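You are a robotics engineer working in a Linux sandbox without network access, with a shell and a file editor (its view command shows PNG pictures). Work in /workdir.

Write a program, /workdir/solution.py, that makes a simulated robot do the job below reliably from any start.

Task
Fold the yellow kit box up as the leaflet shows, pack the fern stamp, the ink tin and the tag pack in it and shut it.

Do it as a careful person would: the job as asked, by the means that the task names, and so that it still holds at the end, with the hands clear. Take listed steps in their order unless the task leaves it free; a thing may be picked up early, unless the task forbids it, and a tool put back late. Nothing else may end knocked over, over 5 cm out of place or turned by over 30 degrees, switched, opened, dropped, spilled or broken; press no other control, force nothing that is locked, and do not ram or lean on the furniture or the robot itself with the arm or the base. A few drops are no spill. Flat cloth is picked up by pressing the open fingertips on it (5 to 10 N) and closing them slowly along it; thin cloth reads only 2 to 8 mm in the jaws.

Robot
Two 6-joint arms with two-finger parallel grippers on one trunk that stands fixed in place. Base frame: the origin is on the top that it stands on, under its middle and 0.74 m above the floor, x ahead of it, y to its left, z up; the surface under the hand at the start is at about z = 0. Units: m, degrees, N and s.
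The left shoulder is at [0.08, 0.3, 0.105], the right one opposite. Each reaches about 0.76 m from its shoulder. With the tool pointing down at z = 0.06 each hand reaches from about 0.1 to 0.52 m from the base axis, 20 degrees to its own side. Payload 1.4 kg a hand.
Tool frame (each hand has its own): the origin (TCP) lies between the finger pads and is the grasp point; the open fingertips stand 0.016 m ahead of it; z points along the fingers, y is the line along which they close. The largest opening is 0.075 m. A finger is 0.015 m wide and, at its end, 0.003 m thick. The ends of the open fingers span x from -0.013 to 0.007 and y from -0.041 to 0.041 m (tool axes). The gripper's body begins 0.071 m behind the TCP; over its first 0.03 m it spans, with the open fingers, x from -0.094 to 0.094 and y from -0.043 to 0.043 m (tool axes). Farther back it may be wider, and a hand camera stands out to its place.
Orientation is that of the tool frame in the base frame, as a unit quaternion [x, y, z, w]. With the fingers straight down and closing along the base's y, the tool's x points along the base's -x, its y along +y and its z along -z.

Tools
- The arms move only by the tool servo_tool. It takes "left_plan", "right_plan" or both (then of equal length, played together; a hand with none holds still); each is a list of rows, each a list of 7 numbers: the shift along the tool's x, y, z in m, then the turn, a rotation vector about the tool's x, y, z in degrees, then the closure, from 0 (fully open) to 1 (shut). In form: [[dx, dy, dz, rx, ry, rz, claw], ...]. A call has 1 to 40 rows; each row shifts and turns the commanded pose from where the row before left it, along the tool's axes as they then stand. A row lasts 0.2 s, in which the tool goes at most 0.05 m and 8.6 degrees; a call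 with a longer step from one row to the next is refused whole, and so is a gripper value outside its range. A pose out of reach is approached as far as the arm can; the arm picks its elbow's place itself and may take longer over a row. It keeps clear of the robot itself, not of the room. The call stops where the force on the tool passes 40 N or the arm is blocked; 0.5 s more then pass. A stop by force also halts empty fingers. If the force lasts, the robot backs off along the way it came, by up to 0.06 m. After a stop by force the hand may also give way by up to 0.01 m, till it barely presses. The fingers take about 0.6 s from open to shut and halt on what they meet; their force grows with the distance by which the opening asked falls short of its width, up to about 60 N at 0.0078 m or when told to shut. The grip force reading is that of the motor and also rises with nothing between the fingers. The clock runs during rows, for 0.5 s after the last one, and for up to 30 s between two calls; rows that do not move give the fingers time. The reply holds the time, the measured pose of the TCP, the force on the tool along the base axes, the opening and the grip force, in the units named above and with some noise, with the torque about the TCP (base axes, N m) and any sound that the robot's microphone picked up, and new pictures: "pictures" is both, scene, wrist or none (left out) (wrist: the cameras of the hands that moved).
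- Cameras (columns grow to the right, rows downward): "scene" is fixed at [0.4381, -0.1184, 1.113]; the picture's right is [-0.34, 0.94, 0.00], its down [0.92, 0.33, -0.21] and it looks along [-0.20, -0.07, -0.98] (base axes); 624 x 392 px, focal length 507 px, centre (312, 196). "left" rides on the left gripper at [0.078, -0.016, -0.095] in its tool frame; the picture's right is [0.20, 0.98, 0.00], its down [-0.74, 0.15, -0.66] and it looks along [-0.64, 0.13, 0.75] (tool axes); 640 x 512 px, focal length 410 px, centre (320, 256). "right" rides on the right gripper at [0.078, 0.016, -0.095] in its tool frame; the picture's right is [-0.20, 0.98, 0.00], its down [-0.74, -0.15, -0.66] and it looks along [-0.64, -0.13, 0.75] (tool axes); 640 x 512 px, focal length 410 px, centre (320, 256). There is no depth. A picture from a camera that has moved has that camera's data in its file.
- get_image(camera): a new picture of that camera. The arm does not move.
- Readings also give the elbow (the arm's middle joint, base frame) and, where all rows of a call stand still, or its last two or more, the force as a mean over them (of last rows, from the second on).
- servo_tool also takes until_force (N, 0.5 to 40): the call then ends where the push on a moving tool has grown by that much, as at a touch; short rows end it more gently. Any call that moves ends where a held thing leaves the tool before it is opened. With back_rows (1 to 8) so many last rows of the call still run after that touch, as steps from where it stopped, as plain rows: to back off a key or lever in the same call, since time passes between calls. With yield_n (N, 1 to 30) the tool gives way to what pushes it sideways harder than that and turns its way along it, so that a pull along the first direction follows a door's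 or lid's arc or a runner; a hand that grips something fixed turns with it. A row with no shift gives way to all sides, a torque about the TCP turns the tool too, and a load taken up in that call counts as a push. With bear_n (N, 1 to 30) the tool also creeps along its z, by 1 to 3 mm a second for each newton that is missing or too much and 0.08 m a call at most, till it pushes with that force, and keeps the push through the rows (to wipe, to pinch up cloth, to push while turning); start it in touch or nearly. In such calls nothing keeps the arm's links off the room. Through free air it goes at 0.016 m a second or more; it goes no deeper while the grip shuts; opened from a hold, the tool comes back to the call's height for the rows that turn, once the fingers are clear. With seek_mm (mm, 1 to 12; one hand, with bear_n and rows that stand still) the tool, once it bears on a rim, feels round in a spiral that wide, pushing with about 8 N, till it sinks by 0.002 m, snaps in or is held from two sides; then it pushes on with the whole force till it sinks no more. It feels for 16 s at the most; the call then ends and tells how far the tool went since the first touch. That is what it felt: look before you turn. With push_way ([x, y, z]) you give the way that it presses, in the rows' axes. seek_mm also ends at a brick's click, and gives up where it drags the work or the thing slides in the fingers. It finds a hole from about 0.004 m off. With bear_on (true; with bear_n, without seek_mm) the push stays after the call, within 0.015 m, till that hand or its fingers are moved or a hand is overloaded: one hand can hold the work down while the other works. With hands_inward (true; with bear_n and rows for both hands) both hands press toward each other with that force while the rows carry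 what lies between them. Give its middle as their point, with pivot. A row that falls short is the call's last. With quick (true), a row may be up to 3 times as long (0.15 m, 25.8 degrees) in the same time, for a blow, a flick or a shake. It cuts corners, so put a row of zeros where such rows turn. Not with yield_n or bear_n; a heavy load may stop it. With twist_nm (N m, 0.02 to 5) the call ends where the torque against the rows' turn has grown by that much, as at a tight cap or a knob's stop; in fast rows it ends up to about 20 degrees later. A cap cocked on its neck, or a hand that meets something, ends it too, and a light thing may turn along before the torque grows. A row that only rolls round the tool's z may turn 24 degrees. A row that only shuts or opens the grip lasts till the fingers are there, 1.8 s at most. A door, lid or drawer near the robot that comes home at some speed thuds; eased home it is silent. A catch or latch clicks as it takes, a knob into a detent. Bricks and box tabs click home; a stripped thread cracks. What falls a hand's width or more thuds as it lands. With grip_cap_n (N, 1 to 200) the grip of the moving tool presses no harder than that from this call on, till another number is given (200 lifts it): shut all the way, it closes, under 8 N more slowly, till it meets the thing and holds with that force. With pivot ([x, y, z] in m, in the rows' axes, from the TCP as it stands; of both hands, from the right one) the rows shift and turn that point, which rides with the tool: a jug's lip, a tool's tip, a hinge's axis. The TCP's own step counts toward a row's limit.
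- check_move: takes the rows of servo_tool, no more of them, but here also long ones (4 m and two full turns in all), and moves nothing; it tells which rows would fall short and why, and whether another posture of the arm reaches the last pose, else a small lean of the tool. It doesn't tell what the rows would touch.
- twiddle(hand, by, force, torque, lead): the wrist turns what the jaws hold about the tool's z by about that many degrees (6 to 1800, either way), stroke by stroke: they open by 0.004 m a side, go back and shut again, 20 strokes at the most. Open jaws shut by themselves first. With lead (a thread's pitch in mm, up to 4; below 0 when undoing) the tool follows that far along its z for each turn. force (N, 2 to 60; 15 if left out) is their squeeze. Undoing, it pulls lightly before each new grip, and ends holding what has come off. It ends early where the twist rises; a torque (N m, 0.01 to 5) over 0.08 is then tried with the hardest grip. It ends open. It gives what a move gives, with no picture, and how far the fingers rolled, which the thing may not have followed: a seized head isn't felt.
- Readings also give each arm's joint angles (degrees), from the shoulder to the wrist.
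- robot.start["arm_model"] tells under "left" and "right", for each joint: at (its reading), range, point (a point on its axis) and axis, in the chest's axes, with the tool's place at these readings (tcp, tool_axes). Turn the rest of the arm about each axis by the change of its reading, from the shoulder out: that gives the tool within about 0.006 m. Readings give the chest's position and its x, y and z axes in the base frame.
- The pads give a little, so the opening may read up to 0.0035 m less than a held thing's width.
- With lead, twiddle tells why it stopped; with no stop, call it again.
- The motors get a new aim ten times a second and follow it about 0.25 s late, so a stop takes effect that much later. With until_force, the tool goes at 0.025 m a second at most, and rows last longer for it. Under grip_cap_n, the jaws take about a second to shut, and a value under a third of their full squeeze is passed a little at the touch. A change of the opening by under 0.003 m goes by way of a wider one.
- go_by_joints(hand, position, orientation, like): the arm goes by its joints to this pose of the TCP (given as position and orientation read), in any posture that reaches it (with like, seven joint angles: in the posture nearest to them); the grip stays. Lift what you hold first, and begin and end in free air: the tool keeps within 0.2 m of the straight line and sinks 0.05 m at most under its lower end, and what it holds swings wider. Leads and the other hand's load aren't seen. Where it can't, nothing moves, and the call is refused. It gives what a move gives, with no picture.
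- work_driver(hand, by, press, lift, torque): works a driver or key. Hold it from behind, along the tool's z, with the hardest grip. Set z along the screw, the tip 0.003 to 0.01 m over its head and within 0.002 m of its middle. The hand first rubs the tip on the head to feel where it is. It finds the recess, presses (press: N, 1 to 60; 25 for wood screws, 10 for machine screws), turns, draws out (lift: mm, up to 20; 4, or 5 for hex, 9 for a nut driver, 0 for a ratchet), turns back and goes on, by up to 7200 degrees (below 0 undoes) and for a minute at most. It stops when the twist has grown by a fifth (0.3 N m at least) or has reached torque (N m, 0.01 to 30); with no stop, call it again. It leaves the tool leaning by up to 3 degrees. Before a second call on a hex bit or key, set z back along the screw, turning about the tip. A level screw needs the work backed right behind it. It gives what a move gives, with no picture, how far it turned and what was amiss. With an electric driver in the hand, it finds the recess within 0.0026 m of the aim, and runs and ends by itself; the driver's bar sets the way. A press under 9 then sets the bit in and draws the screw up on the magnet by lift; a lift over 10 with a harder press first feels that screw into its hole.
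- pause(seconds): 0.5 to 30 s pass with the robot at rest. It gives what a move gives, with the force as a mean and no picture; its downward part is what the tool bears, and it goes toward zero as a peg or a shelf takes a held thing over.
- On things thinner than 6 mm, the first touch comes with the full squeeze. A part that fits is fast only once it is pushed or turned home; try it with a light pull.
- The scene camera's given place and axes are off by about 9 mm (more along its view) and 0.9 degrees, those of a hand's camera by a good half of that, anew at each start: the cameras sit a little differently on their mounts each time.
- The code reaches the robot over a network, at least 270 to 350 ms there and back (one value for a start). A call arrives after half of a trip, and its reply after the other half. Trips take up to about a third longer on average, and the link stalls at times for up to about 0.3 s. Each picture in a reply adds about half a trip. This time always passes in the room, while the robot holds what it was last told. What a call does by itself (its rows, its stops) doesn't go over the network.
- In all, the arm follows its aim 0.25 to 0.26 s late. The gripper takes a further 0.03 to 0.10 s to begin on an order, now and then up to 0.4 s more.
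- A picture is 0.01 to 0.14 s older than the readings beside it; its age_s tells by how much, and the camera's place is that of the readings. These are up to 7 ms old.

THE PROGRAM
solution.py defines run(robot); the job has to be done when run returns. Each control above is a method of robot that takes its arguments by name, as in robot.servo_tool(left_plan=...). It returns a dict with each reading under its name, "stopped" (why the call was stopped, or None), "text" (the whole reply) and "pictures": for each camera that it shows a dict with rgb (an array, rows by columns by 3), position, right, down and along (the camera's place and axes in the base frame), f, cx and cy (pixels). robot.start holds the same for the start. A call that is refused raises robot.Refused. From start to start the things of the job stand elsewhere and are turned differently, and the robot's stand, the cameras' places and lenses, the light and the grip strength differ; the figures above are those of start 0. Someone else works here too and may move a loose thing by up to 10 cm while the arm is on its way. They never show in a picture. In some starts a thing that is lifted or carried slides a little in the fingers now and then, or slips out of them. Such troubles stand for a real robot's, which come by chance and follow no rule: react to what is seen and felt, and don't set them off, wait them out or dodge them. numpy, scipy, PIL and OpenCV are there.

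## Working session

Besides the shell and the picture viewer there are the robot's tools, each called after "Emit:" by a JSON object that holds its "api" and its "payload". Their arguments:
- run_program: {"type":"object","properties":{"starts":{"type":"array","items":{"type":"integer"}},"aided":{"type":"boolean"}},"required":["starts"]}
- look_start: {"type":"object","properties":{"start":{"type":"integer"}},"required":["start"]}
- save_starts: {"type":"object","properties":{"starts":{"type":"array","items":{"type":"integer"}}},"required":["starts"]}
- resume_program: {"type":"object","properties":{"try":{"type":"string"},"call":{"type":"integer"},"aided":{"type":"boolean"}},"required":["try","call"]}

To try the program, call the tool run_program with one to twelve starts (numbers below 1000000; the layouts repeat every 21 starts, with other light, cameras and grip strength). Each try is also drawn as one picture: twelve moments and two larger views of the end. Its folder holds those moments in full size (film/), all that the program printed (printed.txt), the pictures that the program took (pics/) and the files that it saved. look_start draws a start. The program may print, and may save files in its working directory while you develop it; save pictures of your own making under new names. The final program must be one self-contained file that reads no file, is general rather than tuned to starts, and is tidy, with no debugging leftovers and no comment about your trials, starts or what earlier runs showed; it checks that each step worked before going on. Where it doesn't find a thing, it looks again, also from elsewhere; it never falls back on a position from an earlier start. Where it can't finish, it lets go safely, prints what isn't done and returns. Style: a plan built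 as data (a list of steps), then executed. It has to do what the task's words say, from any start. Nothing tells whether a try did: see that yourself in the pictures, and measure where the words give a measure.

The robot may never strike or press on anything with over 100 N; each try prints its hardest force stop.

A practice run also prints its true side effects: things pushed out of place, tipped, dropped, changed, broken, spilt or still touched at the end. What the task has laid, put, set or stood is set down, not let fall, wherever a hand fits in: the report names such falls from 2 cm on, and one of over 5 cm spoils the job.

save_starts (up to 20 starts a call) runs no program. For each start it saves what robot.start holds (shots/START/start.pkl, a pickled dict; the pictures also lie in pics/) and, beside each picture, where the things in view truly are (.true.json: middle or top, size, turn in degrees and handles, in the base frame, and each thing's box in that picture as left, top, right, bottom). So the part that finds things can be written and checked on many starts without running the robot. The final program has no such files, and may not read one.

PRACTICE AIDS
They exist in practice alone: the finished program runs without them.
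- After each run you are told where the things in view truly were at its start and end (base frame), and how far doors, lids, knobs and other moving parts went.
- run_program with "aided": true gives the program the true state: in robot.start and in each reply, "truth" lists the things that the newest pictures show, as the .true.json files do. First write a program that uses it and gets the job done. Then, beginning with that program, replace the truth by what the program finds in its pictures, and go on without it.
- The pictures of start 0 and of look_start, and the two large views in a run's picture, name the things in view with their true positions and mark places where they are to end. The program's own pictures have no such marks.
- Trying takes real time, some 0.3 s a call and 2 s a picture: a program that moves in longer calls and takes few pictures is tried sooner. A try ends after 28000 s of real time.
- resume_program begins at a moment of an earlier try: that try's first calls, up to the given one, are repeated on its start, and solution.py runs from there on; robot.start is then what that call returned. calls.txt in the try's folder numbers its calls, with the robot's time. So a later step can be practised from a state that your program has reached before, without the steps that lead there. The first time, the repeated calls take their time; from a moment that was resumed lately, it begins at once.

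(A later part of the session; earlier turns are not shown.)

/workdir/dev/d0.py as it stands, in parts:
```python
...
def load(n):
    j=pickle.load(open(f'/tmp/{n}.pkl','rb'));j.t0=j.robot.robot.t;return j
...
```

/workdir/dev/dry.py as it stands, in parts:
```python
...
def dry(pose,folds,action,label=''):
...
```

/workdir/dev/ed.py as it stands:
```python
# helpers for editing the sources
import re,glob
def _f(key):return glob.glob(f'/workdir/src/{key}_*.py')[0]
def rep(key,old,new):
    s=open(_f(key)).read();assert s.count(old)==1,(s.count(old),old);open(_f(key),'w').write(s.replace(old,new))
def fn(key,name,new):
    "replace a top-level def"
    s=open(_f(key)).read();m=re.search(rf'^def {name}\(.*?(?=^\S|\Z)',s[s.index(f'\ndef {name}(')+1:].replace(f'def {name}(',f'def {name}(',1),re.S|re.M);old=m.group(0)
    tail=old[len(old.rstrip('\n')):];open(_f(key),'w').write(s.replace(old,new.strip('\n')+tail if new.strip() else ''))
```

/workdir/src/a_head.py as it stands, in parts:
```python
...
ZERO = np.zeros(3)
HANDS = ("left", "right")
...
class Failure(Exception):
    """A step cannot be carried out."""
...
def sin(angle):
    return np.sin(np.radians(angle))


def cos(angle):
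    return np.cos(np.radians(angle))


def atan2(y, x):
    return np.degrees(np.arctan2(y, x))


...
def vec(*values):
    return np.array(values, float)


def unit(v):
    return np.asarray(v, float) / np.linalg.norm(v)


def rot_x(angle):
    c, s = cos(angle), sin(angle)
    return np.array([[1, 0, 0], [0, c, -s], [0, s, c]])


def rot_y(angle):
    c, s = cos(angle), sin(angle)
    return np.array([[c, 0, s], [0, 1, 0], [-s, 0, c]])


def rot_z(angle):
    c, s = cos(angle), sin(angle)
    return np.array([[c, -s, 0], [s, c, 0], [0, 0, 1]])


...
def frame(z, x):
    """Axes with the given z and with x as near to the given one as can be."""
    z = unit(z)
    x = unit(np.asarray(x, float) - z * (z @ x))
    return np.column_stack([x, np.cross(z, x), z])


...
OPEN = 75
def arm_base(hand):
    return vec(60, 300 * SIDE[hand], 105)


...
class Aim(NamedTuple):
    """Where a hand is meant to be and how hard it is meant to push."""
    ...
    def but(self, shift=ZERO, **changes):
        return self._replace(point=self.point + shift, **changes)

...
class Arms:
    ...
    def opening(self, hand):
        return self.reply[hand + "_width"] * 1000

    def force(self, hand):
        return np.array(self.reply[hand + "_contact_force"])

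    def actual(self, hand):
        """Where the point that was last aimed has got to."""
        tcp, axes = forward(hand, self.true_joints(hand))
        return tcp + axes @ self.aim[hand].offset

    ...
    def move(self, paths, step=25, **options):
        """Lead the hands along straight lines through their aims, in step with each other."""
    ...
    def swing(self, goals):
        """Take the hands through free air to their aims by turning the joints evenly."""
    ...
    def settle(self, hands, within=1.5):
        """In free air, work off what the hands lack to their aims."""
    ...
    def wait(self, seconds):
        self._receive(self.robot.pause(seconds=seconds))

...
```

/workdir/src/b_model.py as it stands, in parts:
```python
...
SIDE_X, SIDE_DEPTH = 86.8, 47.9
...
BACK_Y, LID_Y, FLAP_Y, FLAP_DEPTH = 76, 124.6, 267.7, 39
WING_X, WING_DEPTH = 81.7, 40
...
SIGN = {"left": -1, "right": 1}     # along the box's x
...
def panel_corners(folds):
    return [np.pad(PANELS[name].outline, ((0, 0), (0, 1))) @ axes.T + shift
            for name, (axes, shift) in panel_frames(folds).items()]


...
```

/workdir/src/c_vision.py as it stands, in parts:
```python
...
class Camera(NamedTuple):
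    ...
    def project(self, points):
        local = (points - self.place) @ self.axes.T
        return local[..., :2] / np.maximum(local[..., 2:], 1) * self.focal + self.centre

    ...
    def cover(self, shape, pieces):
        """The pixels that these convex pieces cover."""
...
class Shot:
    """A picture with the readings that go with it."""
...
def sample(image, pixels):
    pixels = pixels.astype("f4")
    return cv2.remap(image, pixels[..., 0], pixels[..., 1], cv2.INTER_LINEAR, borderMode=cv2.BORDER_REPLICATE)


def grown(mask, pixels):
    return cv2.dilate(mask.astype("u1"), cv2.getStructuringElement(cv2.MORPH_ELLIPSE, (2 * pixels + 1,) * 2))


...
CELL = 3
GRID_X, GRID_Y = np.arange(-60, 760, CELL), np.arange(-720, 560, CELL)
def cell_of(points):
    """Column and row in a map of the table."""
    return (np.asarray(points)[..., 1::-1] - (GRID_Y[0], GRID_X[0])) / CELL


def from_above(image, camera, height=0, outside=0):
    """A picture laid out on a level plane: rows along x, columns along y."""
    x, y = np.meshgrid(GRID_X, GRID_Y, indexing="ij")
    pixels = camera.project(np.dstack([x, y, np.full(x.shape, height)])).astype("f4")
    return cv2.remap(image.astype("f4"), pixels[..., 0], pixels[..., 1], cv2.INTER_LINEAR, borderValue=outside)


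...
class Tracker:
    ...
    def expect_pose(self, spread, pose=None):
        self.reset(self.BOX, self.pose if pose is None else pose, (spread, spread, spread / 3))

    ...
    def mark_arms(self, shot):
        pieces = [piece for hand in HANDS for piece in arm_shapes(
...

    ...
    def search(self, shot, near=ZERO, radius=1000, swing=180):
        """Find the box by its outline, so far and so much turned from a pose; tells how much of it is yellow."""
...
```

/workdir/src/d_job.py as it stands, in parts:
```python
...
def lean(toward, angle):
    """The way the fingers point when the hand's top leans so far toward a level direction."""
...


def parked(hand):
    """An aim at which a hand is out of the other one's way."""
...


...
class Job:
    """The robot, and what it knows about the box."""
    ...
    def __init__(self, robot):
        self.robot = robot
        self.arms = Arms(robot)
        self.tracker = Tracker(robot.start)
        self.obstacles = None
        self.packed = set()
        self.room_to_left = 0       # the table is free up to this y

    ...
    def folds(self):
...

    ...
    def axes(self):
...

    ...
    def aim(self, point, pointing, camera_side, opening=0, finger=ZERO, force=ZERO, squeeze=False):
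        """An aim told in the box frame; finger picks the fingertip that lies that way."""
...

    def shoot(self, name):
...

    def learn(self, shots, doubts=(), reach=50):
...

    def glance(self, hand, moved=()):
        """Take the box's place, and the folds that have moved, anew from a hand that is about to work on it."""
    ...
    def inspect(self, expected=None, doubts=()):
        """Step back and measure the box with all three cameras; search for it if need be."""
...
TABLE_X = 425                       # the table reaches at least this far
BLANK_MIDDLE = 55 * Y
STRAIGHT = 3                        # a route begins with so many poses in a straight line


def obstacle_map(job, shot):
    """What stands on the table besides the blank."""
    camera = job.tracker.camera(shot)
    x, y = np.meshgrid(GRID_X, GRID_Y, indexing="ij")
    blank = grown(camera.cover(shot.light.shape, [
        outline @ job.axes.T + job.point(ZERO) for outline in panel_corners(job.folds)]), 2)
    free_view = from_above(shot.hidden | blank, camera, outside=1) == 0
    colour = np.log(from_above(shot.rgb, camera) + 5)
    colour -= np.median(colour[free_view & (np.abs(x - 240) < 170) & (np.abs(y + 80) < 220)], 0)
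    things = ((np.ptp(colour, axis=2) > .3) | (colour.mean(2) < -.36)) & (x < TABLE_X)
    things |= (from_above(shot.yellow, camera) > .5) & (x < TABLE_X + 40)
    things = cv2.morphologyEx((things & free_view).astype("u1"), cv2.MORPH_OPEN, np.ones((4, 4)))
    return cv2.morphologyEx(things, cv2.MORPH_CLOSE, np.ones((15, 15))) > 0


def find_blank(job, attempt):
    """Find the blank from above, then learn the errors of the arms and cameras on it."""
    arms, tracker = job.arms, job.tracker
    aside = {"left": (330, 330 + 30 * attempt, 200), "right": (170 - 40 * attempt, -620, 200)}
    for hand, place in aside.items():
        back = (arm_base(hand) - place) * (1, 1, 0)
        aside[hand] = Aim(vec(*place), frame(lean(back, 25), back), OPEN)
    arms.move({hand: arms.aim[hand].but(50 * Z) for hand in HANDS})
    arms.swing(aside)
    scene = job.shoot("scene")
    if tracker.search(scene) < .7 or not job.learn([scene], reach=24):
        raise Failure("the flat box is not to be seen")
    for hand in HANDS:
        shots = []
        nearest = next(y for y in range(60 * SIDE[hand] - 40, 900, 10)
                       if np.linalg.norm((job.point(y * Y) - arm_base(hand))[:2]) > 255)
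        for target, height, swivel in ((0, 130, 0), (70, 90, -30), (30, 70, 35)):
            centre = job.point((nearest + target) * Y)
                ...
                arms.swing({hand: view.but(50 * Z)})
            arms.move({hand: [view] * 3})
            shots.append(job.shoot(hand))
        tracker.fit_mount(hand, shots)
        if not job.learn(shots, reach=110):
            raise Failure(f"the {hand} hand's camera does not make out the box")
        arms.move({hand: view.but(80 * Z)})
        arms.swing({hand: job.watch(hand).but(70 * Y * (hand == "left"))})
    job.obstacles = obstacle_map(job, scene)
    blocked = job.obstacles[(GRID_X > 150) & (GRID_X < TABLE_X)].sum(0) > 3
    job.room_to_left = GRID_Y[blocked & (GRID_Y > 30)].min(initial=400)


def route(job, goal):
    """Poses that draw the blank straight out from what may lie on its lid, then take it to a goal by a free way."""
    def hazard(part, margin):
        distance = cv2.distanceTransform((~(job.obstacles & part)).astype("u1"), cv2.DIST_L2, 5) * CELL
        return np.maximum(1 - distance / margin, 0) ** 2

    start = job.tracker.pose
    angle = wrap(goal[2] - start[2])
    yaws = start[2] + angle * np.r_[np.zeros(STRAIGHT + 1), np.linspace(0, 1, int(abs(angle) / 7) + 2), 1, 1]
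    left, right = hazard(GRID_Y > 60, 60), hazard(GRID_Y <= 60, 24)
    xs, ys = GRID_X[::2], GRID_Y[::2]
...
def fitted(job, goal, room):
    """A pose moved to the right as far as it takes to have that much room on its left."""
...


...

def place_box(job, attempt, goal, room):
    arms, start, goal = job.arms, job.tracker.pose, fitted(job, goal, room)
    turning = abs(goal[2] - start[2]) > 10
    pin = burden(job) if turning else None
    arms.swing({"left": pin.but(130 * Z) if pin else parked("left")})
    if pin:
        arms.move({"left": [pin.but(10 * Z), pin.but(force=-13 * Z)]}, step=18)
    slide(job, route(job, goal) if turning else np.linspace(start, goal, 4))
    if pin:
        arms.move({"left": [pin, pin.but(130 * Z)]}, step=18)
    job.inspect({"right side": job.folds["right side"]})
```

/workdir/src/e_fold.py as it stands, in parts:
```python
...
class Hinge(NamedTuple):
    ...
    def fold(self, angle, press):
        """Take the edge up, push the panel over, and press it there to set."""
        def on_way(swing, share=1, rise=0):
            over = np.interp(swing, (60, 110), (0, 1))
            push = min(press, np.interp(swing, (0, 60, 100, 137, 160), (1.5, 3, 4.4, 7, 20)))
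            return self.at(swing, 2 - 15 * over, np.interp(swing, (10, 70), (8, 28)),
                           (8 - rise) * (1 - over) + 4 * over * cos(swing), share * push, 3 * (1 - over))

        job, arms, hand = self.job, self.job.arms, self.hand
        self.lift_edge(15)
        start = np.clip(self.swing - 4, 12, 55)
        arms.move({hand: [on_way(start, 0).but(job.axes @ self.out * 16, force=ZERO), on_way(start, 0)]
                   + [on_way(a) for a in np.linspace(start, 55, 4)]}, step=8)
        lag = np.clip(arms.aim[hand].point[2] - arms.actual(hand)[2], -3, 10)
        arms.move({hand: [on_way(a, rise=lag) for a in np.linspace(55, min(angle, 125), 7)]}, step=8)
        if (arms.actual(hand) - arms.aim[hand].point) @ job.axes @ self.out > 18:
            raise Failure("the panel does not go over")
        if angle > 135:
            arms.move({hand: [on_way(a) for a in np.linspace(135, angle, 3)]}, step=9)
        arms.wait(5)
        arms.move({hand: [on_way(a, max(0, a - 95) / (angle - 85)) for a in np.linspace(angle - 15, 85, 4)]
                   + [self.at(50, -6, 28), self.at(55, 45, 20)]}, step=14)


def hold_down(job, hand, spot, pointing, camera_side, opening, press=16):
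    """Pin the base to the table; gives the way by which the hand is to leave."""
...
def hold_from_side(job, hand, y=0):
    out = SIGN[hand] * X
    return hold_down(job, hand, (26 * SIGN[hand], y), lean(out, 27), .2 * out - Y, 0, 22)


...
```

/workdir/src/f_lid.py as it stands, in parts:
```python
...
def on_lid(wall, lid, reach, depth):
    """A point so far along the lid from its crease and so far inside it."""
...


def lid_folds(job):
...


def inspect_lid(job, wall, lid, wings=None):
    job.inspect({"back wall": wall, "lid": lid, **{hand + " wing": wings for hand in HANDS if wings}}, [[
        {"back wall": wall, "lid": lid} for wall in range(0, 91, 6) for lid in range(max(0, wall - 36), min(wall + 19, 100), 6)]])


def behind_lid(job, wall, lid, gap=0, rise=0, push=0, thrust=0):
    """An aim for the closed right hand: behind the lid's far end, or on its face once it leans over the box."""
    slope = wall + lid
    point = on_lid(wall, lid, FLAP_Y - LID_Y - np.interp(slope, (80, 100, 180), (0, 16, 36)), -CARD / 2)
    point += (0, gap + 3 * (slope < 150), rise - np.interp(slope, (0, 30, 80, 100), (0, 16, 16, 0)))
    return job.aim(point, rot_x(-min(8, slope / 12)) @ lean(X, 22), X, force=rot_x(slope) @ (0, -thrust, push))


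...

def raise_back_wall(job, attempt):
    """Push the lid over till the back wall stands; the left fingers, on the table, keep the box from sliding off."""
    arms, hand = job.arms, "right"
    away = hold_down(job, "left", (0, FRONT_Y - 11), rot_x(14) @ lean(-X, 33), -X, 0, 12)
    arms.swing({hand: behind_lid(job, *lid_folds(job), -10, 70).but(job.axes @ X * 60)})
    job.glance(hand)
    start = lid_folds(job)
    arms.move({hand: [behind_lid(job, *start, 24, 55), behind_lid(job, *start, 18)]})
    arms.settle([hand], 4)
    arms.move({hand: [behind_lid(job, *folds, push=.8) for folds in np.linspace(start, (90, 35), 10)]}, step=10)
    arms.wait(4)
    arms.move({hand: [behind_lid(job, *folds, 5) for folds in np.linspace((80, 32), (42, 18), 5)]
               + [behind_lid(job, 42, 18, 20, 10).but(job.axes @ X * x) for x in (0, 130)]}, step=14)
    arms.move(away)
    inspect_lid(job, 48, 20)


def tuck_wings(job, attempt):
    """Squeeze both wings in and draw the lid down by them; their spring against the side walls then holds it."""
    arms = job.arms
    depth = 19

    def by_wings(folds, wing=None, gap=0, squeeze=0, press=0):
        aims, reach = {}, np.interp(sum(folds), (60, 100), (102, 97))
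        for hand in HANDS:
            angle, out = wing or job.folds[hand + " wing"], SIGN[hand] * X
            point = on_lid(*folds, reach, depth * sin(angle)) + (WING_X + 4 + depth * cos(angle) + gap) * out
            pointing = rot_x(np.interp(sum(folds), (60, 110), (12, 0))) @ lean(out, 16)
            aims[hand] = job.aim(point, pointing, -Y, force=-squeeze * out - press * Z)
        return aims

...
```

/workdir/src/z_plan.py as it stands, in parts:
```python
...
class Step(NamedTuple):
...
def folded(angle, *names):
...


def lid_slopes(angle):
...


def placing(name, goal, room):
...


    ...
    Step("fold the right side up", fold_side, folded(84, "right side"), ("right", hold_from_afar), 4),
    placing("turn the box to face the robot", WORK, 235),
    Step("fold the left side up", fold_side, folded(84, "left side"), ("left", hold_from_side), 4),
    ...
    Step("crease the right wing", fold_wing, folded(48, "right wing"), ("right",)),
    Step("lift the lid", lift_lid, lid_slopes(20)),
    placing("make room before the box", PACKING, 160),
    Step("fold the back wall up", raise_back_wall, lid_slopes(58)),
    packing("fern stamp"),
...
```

```bash
cd /workdir; cat > /tmp/p.py <<'E'
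exec(open('/workdir/dev/ed.py').read())
rep('e','''        lag = np.clip(arms.aim[hand].point[2] - arms.actual(hand)[2], -3, 10)
        arms.move({hand: [on_way(a, rise=lag) for a in np.linspace(55, min(angle, 125), 7)]}, step=8)
        if (arms.actual(hand) - arms.aim[hand].point) @ job.axes @ self.out > 18:
            raise Failure("the panel does not go over")
''','''        rise = 0
        for share in (1, 1.3, 1.6, 1.9):    # a finger that hangs low jams against the edge
            rise = np.clip(arms.aim[hand].point[2] - arms.actual(hand)[2], -3, 16)
            arms.move({hand: [on_way(a, share, rise) for a in (58, 64, 70)]}, step=8)
            if (arms.actual(hand) - arms.aim[hand].point) @ job.axes @ self.out < 8:
                break
        else:
            raise Failure("the panel does not go over")
        rise = np.clip(arms.aim[hand].point[2] - arms.actual(hand)[2], -3, 8)
        arms.move({hand: [on_way(a, rise=rise) for a in np.linspace(76, min(angle, 125), 6)]}, step=8)
''')
rep('d','''        self.packed = set()
''','''        self.snag = None            # the places of cloth that is joined to the blank
        self.packed = set()
''')
fn('d','obstacle_map','''
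def obstacle_map(shot, camera, blank):
    """What stands on the table besides the blank."""
    x, y = np.meshgrid(GRID_X, GRID_Y, indexing="ij")
    free_view = from_above(shot.hidden | blank, camera, outside=1) == 0
    colour = np.log(from_above(shot.rgb, camera) + 5)
    colour -= np.median(colour[free_view & (np.abs(x - 240) < 170) & (np.abs(y + 80) < 220)], 0)
    things = ((np.ptp(colour, axis=2) > .3) | (colour.mean(2) < -.36)) & (x < TABLE_X)
    things |= (from_above(shot.yellow, camera) > .5) & (x < TABLE_X + 40)
    things = cv2.morphologyEx((things & free_view).astype("u1"), cv2.MORPH_OPEN, np.ones((4, 4)))
    return cv2.morphologyEx(things, cv2.MORPH_CLOSE, np.ones((15, 15))) > 0


def yellow_patch(shot, camera, points):
    """The yellow pixels that hang together with most of these points."""
    labels = cv2.connectedComponents(grown(shot.yellow > .5, 1))[1]
    column, row = np.clip(camera.project(points), 0, np.array(labels.shape[::-1]) - 1).astype(int).T
    return labels == 1 + np.bincount(labels[row, column], minlength=2)[1:].argmax()


def places_of(chart):
    rows, columns = np.nonzero(chart)
    return np.c_[GRID_X[rows], GRID_Y[columns], 0 * rows]


def survey(job, shot):
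    """Note what stands round the blank, and what cloth is joined to its flap."""
    camera = job.tracker.camera(shot)
    outlines = [outline @ job.axes.T + job.point(ZERO) for outline in panel_corners(job.folds)]
    blank = grown(camera.cover(shot.light.shape, outlines), 2)
    job.obstacles = obstacle_map(shot, camera, blank)
    blocked = job.obstacles[(GRID_X > 150) & (GRID_X < TABLE_X)].sum(0) > 3
    job.room_to_left = GRID_Y[blocked & (GRID_Y > 30)].min(initial=400)
    joined = yellow_patch(shot, camera, np.array([outline.mean(0) for outline in outlines])) > grown(blank, 2)
    cloth = places_of(from_above(joined, camera, 15) > .5)
    job.snag = cloth if len(cloth) > 80 else None


def stand_aside(job, farther=0):
    """Take both arms out of the scene camera's view of the work."""
    aims = {}
    for hand, place in (("left", vec(330, 330 + 20 * farther, 200)), ("right", vec(170 - 40 * farther, -620, 200))):
        back = (arm_base(hand) - place) * (1, 1, 0)
        aims[hand] = Aim(place, frame(lean(back, 25), back), OPEN)
    job.arms.swing(aims)
''')
s=open(_f('d')).read()
a=s.index('    aside = {"left": (330');b=s.index('    scene = job.shoot("scene")')
s=s[:a]+'''    arms.move({hand: arms.aim[hand].but(50 * Z) for hand in HANDS})
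    stand_aside(job, attempt)
'''+s[b:]
a=s.index('    job.obstacles = obstacle_map(job, scene)');b=s.index('\n\ndef route(')
s=s[:a]+'    survey(job, scene)\n'+s[b:]
open(_f('d'),'w').write(s)
fn('d','slide','''
def take_wall(job, grip, back=0):
    """Take the box by its right side wall; gives the way by which the hand is to leave."""
    arms, hand = job.arms, "right"
    middle = SIDE_X + 30 * cos(job.folds["right side"])

    def astride(height, opening, x=middle):
        return job.aim((x, 0, height), lean(-Y, back), -Y, opening)

    arms.swing({hand: astride(110, 44)})
    job.glance(hand)
    arms.move({hand: astride(62, 44)}, grip_cap_n=grip)
    arms.settle([hand], 3)
    arms.move({hand: [astride(14, 44), astride(14, 20)] + [astride(14, 0, SIDE_X)] * 3}, step=14)
    if not 0 < arms.opening(hand) < 7:
        raise Failure("the side wall is not in the hand")
    return lambda: {hand: [astride(14, 0, SIDE_X), astride(14, 20, SIDE_X + 3), astride(14, 44), astride(110, 44)]}


def carrying(job, pose, lift=0, pitch=0, back=0):
    """The aim at which the hand on the side wall has the box at a pose, lifted and with its lid pitched up."""
    job.tracker.expect_pose(10, pose)
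    tilt = rot_x(pitch) @ rot_y((95 - job.folds["right side"]) * min(1, lift / 42))
    return job.aim(tilt @ (SIDE_X, 0, 17) + lift * Z, tilt @ lean(-Y, back), tilt @ -Y)


def slide(job, poses):
    """Take the box through the poses; in a turn its lid is raised."""
    away = take_wall(job, 30)
    raised = (np.arange(len(poses)) > STRAIGHT) * np.clip(np.abs(poses[:, 2] - poses[-1, 2]) / 25 - .3, 0, 1)
    job.arms.move({"right": [carrying(job, pose, 42 * share, 9 * share) for pose, share in zip(poses, raised)]}, step=8)
    job.arms.move(away(), step=14)


def pose_with(local, place, yaw):
    """The pose at which a point of the box lies at a place."""
    return vec(*(place - rot_z(yaw) @ local)[:2], yaw)


def draw_out(job):
    """Draw the flap back from the cloth as far as there is room."""
    edge, yaw = (FLAP_Y + FLAP_DEPTH) * Y, job.tracker.pose[2]
    room = cv2.distanceTransform((~(job.obstacles & (GRID_Y < 0))).astype("u1"), cv2.DIST_L2, 5) * CELL
    corners = np.vstack(panel_corners(job.folds))
    merits = {}
    for swivel in range(-15, 31, 3):
        for back in range(20, 61, 10):
            pose = pose_with(edge + back * Y, job.point(edge), yaw + swivel)
            clearance = sample(room, cell_of(corners @ rot_z(pose[2]).T + pose)[None]).min()
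            merits[tuple(pose)] = back + 3 * min(clearance, 18) - abs(pose[0] - 290) / 4
    slide(job, np.linspace(job.tracker.pose, max(merits, key=merits.get), STRAIGHT + 1))


def tug(job):
    """Hold the cloth where it has caught on a corner of the flap, and pull the box off it; tells if they came apart."""
    arms, start, lift, back = job.arms, job.tracker.pose, 65, 25
    cloth = (job.snag - job.point(ZERO)) @ job.axes
    corner = vec(65, FLAP_Y + FLAP_DEPTH, 0)
    if (np.linalg.norm(cloth - corner, axis=1) < 24).sum() < 12:
        corner[0] = cloth[np.linalg.norm(cloth - corner * (-1, 1, 1), axis=1).argmin(), 0]
    pinch = job.aim(corner + (0, 22, 3), -Z, Y + .4 * X, OPEN)
    heap = pinch.but(np.median(job.snag, 0) - pinch.point + 75 * Z, opening=0)
    anchor = heap.but(45 * Y)
    line = unit((anchor.point - (420, -300, 0)) * (1, 1, 0))
    yaw = atan2(-line[0], line[1]) - 15 + corner[0] / 13

    def apart(distance, tension=0):
        pose = pose_with(corner, anchor.point - distance * line, yaw)
        return carrying(job, pose, lift, 0, back).but(force=-tension * line)

    arms.swing({"left": pinch.but(150 * Z)})
    away = take_wall(job, 200, back)
    arms.move({"left": [pinch.but(10 * Z), pinch.but(force=-6 * Z), pinch.but(force=-6 * Z, opening=0)]})
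    arms.move({"left": [pinch.but(lift * Z, opening=0), anchor], "right": [carrying(job, start, lift, 0, back), apart(110)]})
    tension = 0
    with suppress(Failure):     # whatever comes of the pull, both things have to be laid down
        for distance in range(135, 340, 33):
            tension = max(0, arms.force("right") @ line)
            if tension > MOST_PULL:
                break
            arms.move({"right": apart(distance, tension)})
    if arms.force("right") @ line > 3:
        arms.move({"right": apart(110)})
    arms.move({"left": [heap.but(-20 * Z), *[heap.but(-20 * Z, opening=OPEN)] * 2, heap.but(110 * Z, opening=OPEN)]})
    shot = job.shoot("scene")
    camera = job.tracker.camera(shot)
    lid = np.array([job.point((x, y, lift)) for x in (-50, 0, 50) for y in (150, 200, 250)])
    parted = not (yellow_patch(shot, camera, lid) & yellow_patch(shot, camera, job.snag)).any()
    arms.move({"right": [carrying(job, start, lift, 3, back), carrying(job, start, 0, 0, back)]}, step=14)
    arms.move(away(), step=14)
    return parted


def free_flap(job, attempt):
    job.arms.swing({"left": parked("left")})
    parted = tug(job) if attempt else draw_out(job)
    job.inspect({name: job.folds[name] for name in ("right side", "back wall", "lid")})
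    stand_aside(job)
    shot = job.shoot("scene")
    job.tracker.mark_arms(shot)
    survey(job, shot)
    if parted:
        job.snag = None
''')
fn('d','burden','')
fn('d','place_box','''
def place_box(job, attempt, goal, room):
    start, goal = job.tracker.pose, fitted(job, goal, room)
    job.arms.swing({"left": parked("left")})
    slide(job, route(job, goal) if abs(goal[2] - start[2]) > 10 else np.linspace(start, goal, STRAIGHT + 1))
    job.inspect({"right side": job.folds["right side"]})
''')
rep('d','''STRAIGHT = 3 ''','''MOST_PULL = 30                      # on cloth that has caught on the blank
STRAIGHT = 3 ''')
fn('f','behind_lid','''
def by_wing(job, side, folds, reach, depth, wing=None):
    """A place for a fingertip on the outside of a wing."""
    wing = wing or job.folds[side + " wing"]
    return on_lid(*folds, reach, depth * sin(wing)) + (WING_X + 4 + depth * cos(wing)) * SIGN[side] * X
''')
fn('f','lift_lid','')
fn('f','raise_back_wall','''
def raise_back_wall(job, attempt):
    """Take the lid up by its right wing, near the back wall, so that it is this wall's crease that gives."""
    arms, hand = job.arms, "right"

    def at(folds, gap=0, squeeze=0, push=0):
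        return job.aim(by_wing(job, hand, folds, 65, 14) + gap * X, lean(X, np.interp(sum(folds), (20, 80), (50, 36))),
                       -Y, force=rot_x(sum(folds)) @ (-squeeze, 0, push))

    start = lid_folds(job)
    end = vec(90, max(start[1] + 6, 20 + 3 * attempt))
    squeeze = 2.5 + .6 * attempt
    away = hold_down(job, "left", (-16, -38), lean(-Y, 20), -Y, 64, 20)
    arms.swing({hand: at(start, 40).but(70 * Z)})
    job.glance(hand)
    arms.move({hand: at(start, 14)})
    arms.settle([hand], 2)
    arms.move({hand: [at(start, 4), at(start, 0, squeeze)] + [
        at(folds, 0, squeeze, 1.2) for folds in [*np.linspace(start, (90, start[1] + 4), 10), end]]}, step=7)
    arms.wait(4)
    arms.move({hand: [at(end * share, 0, 1) for share in (.9, .8, .7, .6)] + [at(.6 * end, 45)]}, step=12)
    arms.move(away)
    inspect_lid(job, 46, max(start[1], 8))
''')
rep('f','''            angle, out = wing or job.folds[hand + " wing"], SIGN[hand] * X
            point = on_lid(*folds, reach, depth * sin(angle)) + (WING_X + 4 + depth * cos(angle) + gap) * out
''','''            out = SIGN[hand] * X
            point = by_wing(job, hand, folds, reach, 19, wing) + gap * out
''')
rep('f','''    arms = job.arms
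    depth = 19
''','''    arms = job.arms
''')
rep('f','''    job.inspect({"back wall": wall, "lid": lid, **{hand + " wing": wings for hand in HANDS if wings}}, [[
        {"back wall": wall, "lid": lid} for wall in range(0, 91, 6) for lid in range(max(0, wall - 36), min(wall + 19, 100), 6)]])''',
'''    shapes = [{"back wall": a, "lid": b} for a in range(0, 91, 6) for b in range(max(0, a - 54), min(a + 19, 100), 6)]
    job.inspect({"back wall": wall, "lid": lid, **{hand + " wing": wings for hand in HANDS if wings}}, [shapes])''')
rep('z','''    placing("turn the box''','''    Step("free the flap from the cloth", free_flap, lambda job: job.snag is None, (), 5),
    placing("turn the box''')
rep('z','''    Step("lift the lid", lift_lid, lid_slopes(20)),
''','')
rep('z','raise_back_wall, lid_slopes(58))','raise_back_wall, folded(37, "back wall"))')
E
python3 /tmp/p.py; grep -n "^PEEK" src/*.py
cat > /tmp/r.py <<'E'
exec(open('/workdir/dev/dry.py').read())
for s in list(range(21))+[22,26,29,30,33]:
    st=pickle.load(open(f'/workdir/shots/{s}/start.pkl','rb'))
    class R:start=st
    job=Job(R);sh=Shot('scene',st['pictures']['scene'],st);job.tracker.search(sh);job.learn([sh],reach=24);survey(job,sh)
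    if job.snag is None:continue
    p0=job.tracker.pose
    def go(j):
        j.obstacles=job.obstacles;j.snag=job.snag;j.arms.force=lambda h:ZERO;j.shoot=lambda n:sh;j.arms.swing({'left':parked('left')});draw_out(j);print(j.tracker.pose.round(),end=' ');j.snag=job.snag;tug(j)
    dry(p0.round(),{'right side':88},go,f'{s} n {len(job.snag)} heap {np.median(job.snag,0)}')
F={'right side':90,'left side':90,'left wing':55,'right wing':55,'flap':92}
for y in(-50,-105):
    dry((275,y,-90),F,lambda j:raise_back_wall(j,0));dry((275,y,-90),{**F,'back wall':42,'lid':3},lambda j:tuck_wings(j,0))
E
python3 /tmp/r.py
```

```text
src/g_goods.py:6:PEEK = vec(15, 0, -85)      # from a grasp to where the hand's camera sees the good well, in tool axes
[ 297. -135.    8.] 1 n 2226 heap [243. 276.   0.] [243. -98.  -1.] tug leanl -13 ; tug leanr -3 
[ 363. -168.   31.] 2 n 2598 heap [240. 255.   0.] [ 259. -148.   16.] take_wall leanr -6 ; tug leanl -12 ; tug leanr -6 
[ 426. -221.   29.] 6 n 2426 heap [333. 195.   0.] [ 307. -201.   11.] slide leanr -6 ; tug leanl -8 ; take_wall leanr -12 ; tug leanr -12 
[ 285. -170.   14.] 8 n 2206 heap [240. 246.   0.] [ 191. -121.   -1.] tug leanl -12 
[ 313. -224.   17.] 9 n 2407 heap [318. 183.   0.] [ 264. -174.   11.] tug leanr -7 ; tug leanl -8 
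[ 298. -172.   20.] 12 n 2562 heap [261. 228.   0.] [ 167. -134.   -1.] tug leanr -3 ; tug leanl -9 
[ 139. -169.  -40.] 16 n 2452 heap [246. 237.   0.] [ 231. -159.  -28.] slide camr 71 ; take_wall camr 49 ; tug camr 49 ; tug leanl -19 ; tug leanr -7 
[ 396. -196.   20.] 17 n 2610 heap [249. 252.   0.] [ 217. -153.  -10.] slide leanr -6 ; take_wall leanr -6 ; tug leanr -6 ; tug leanl -11 
[ 377. -157.   23.] 22 n 2127 heap [231. 261.   0.] [ 228. -126.   -1.] slide leanr -5 ; take_wall leanr -6 ; tug leanl -14 ; tug leanr -6 
[ 298. -143.   11.] 29 n 2173 heap [276. 282.   0.] [223. -90.  -1.] tug leanl -10 
[ 294. -188.   19.] 30 n 1927 heap [261. 201.   0.] [ 228. -143.   10.] tug leanr -6 ; tug leanl -8 
[ 288. -160.   21.] 33 n 2557 heap [249. 237.   0.] [ 157. -124.   -0.] tug leanr -2 ; tug leanl -11 
 (275, -50, -90) hold_down arms -8 lwrist-rfingroot; raise_back_wall arms 17 lwrist-rbody
 (275, -50, -90) 
 (275, -105, -90) hold_down arms -7 lwrist-rfingroot; raise_back_wall arms 27 lwrist-rbody
 (275, -105, -90) 
```

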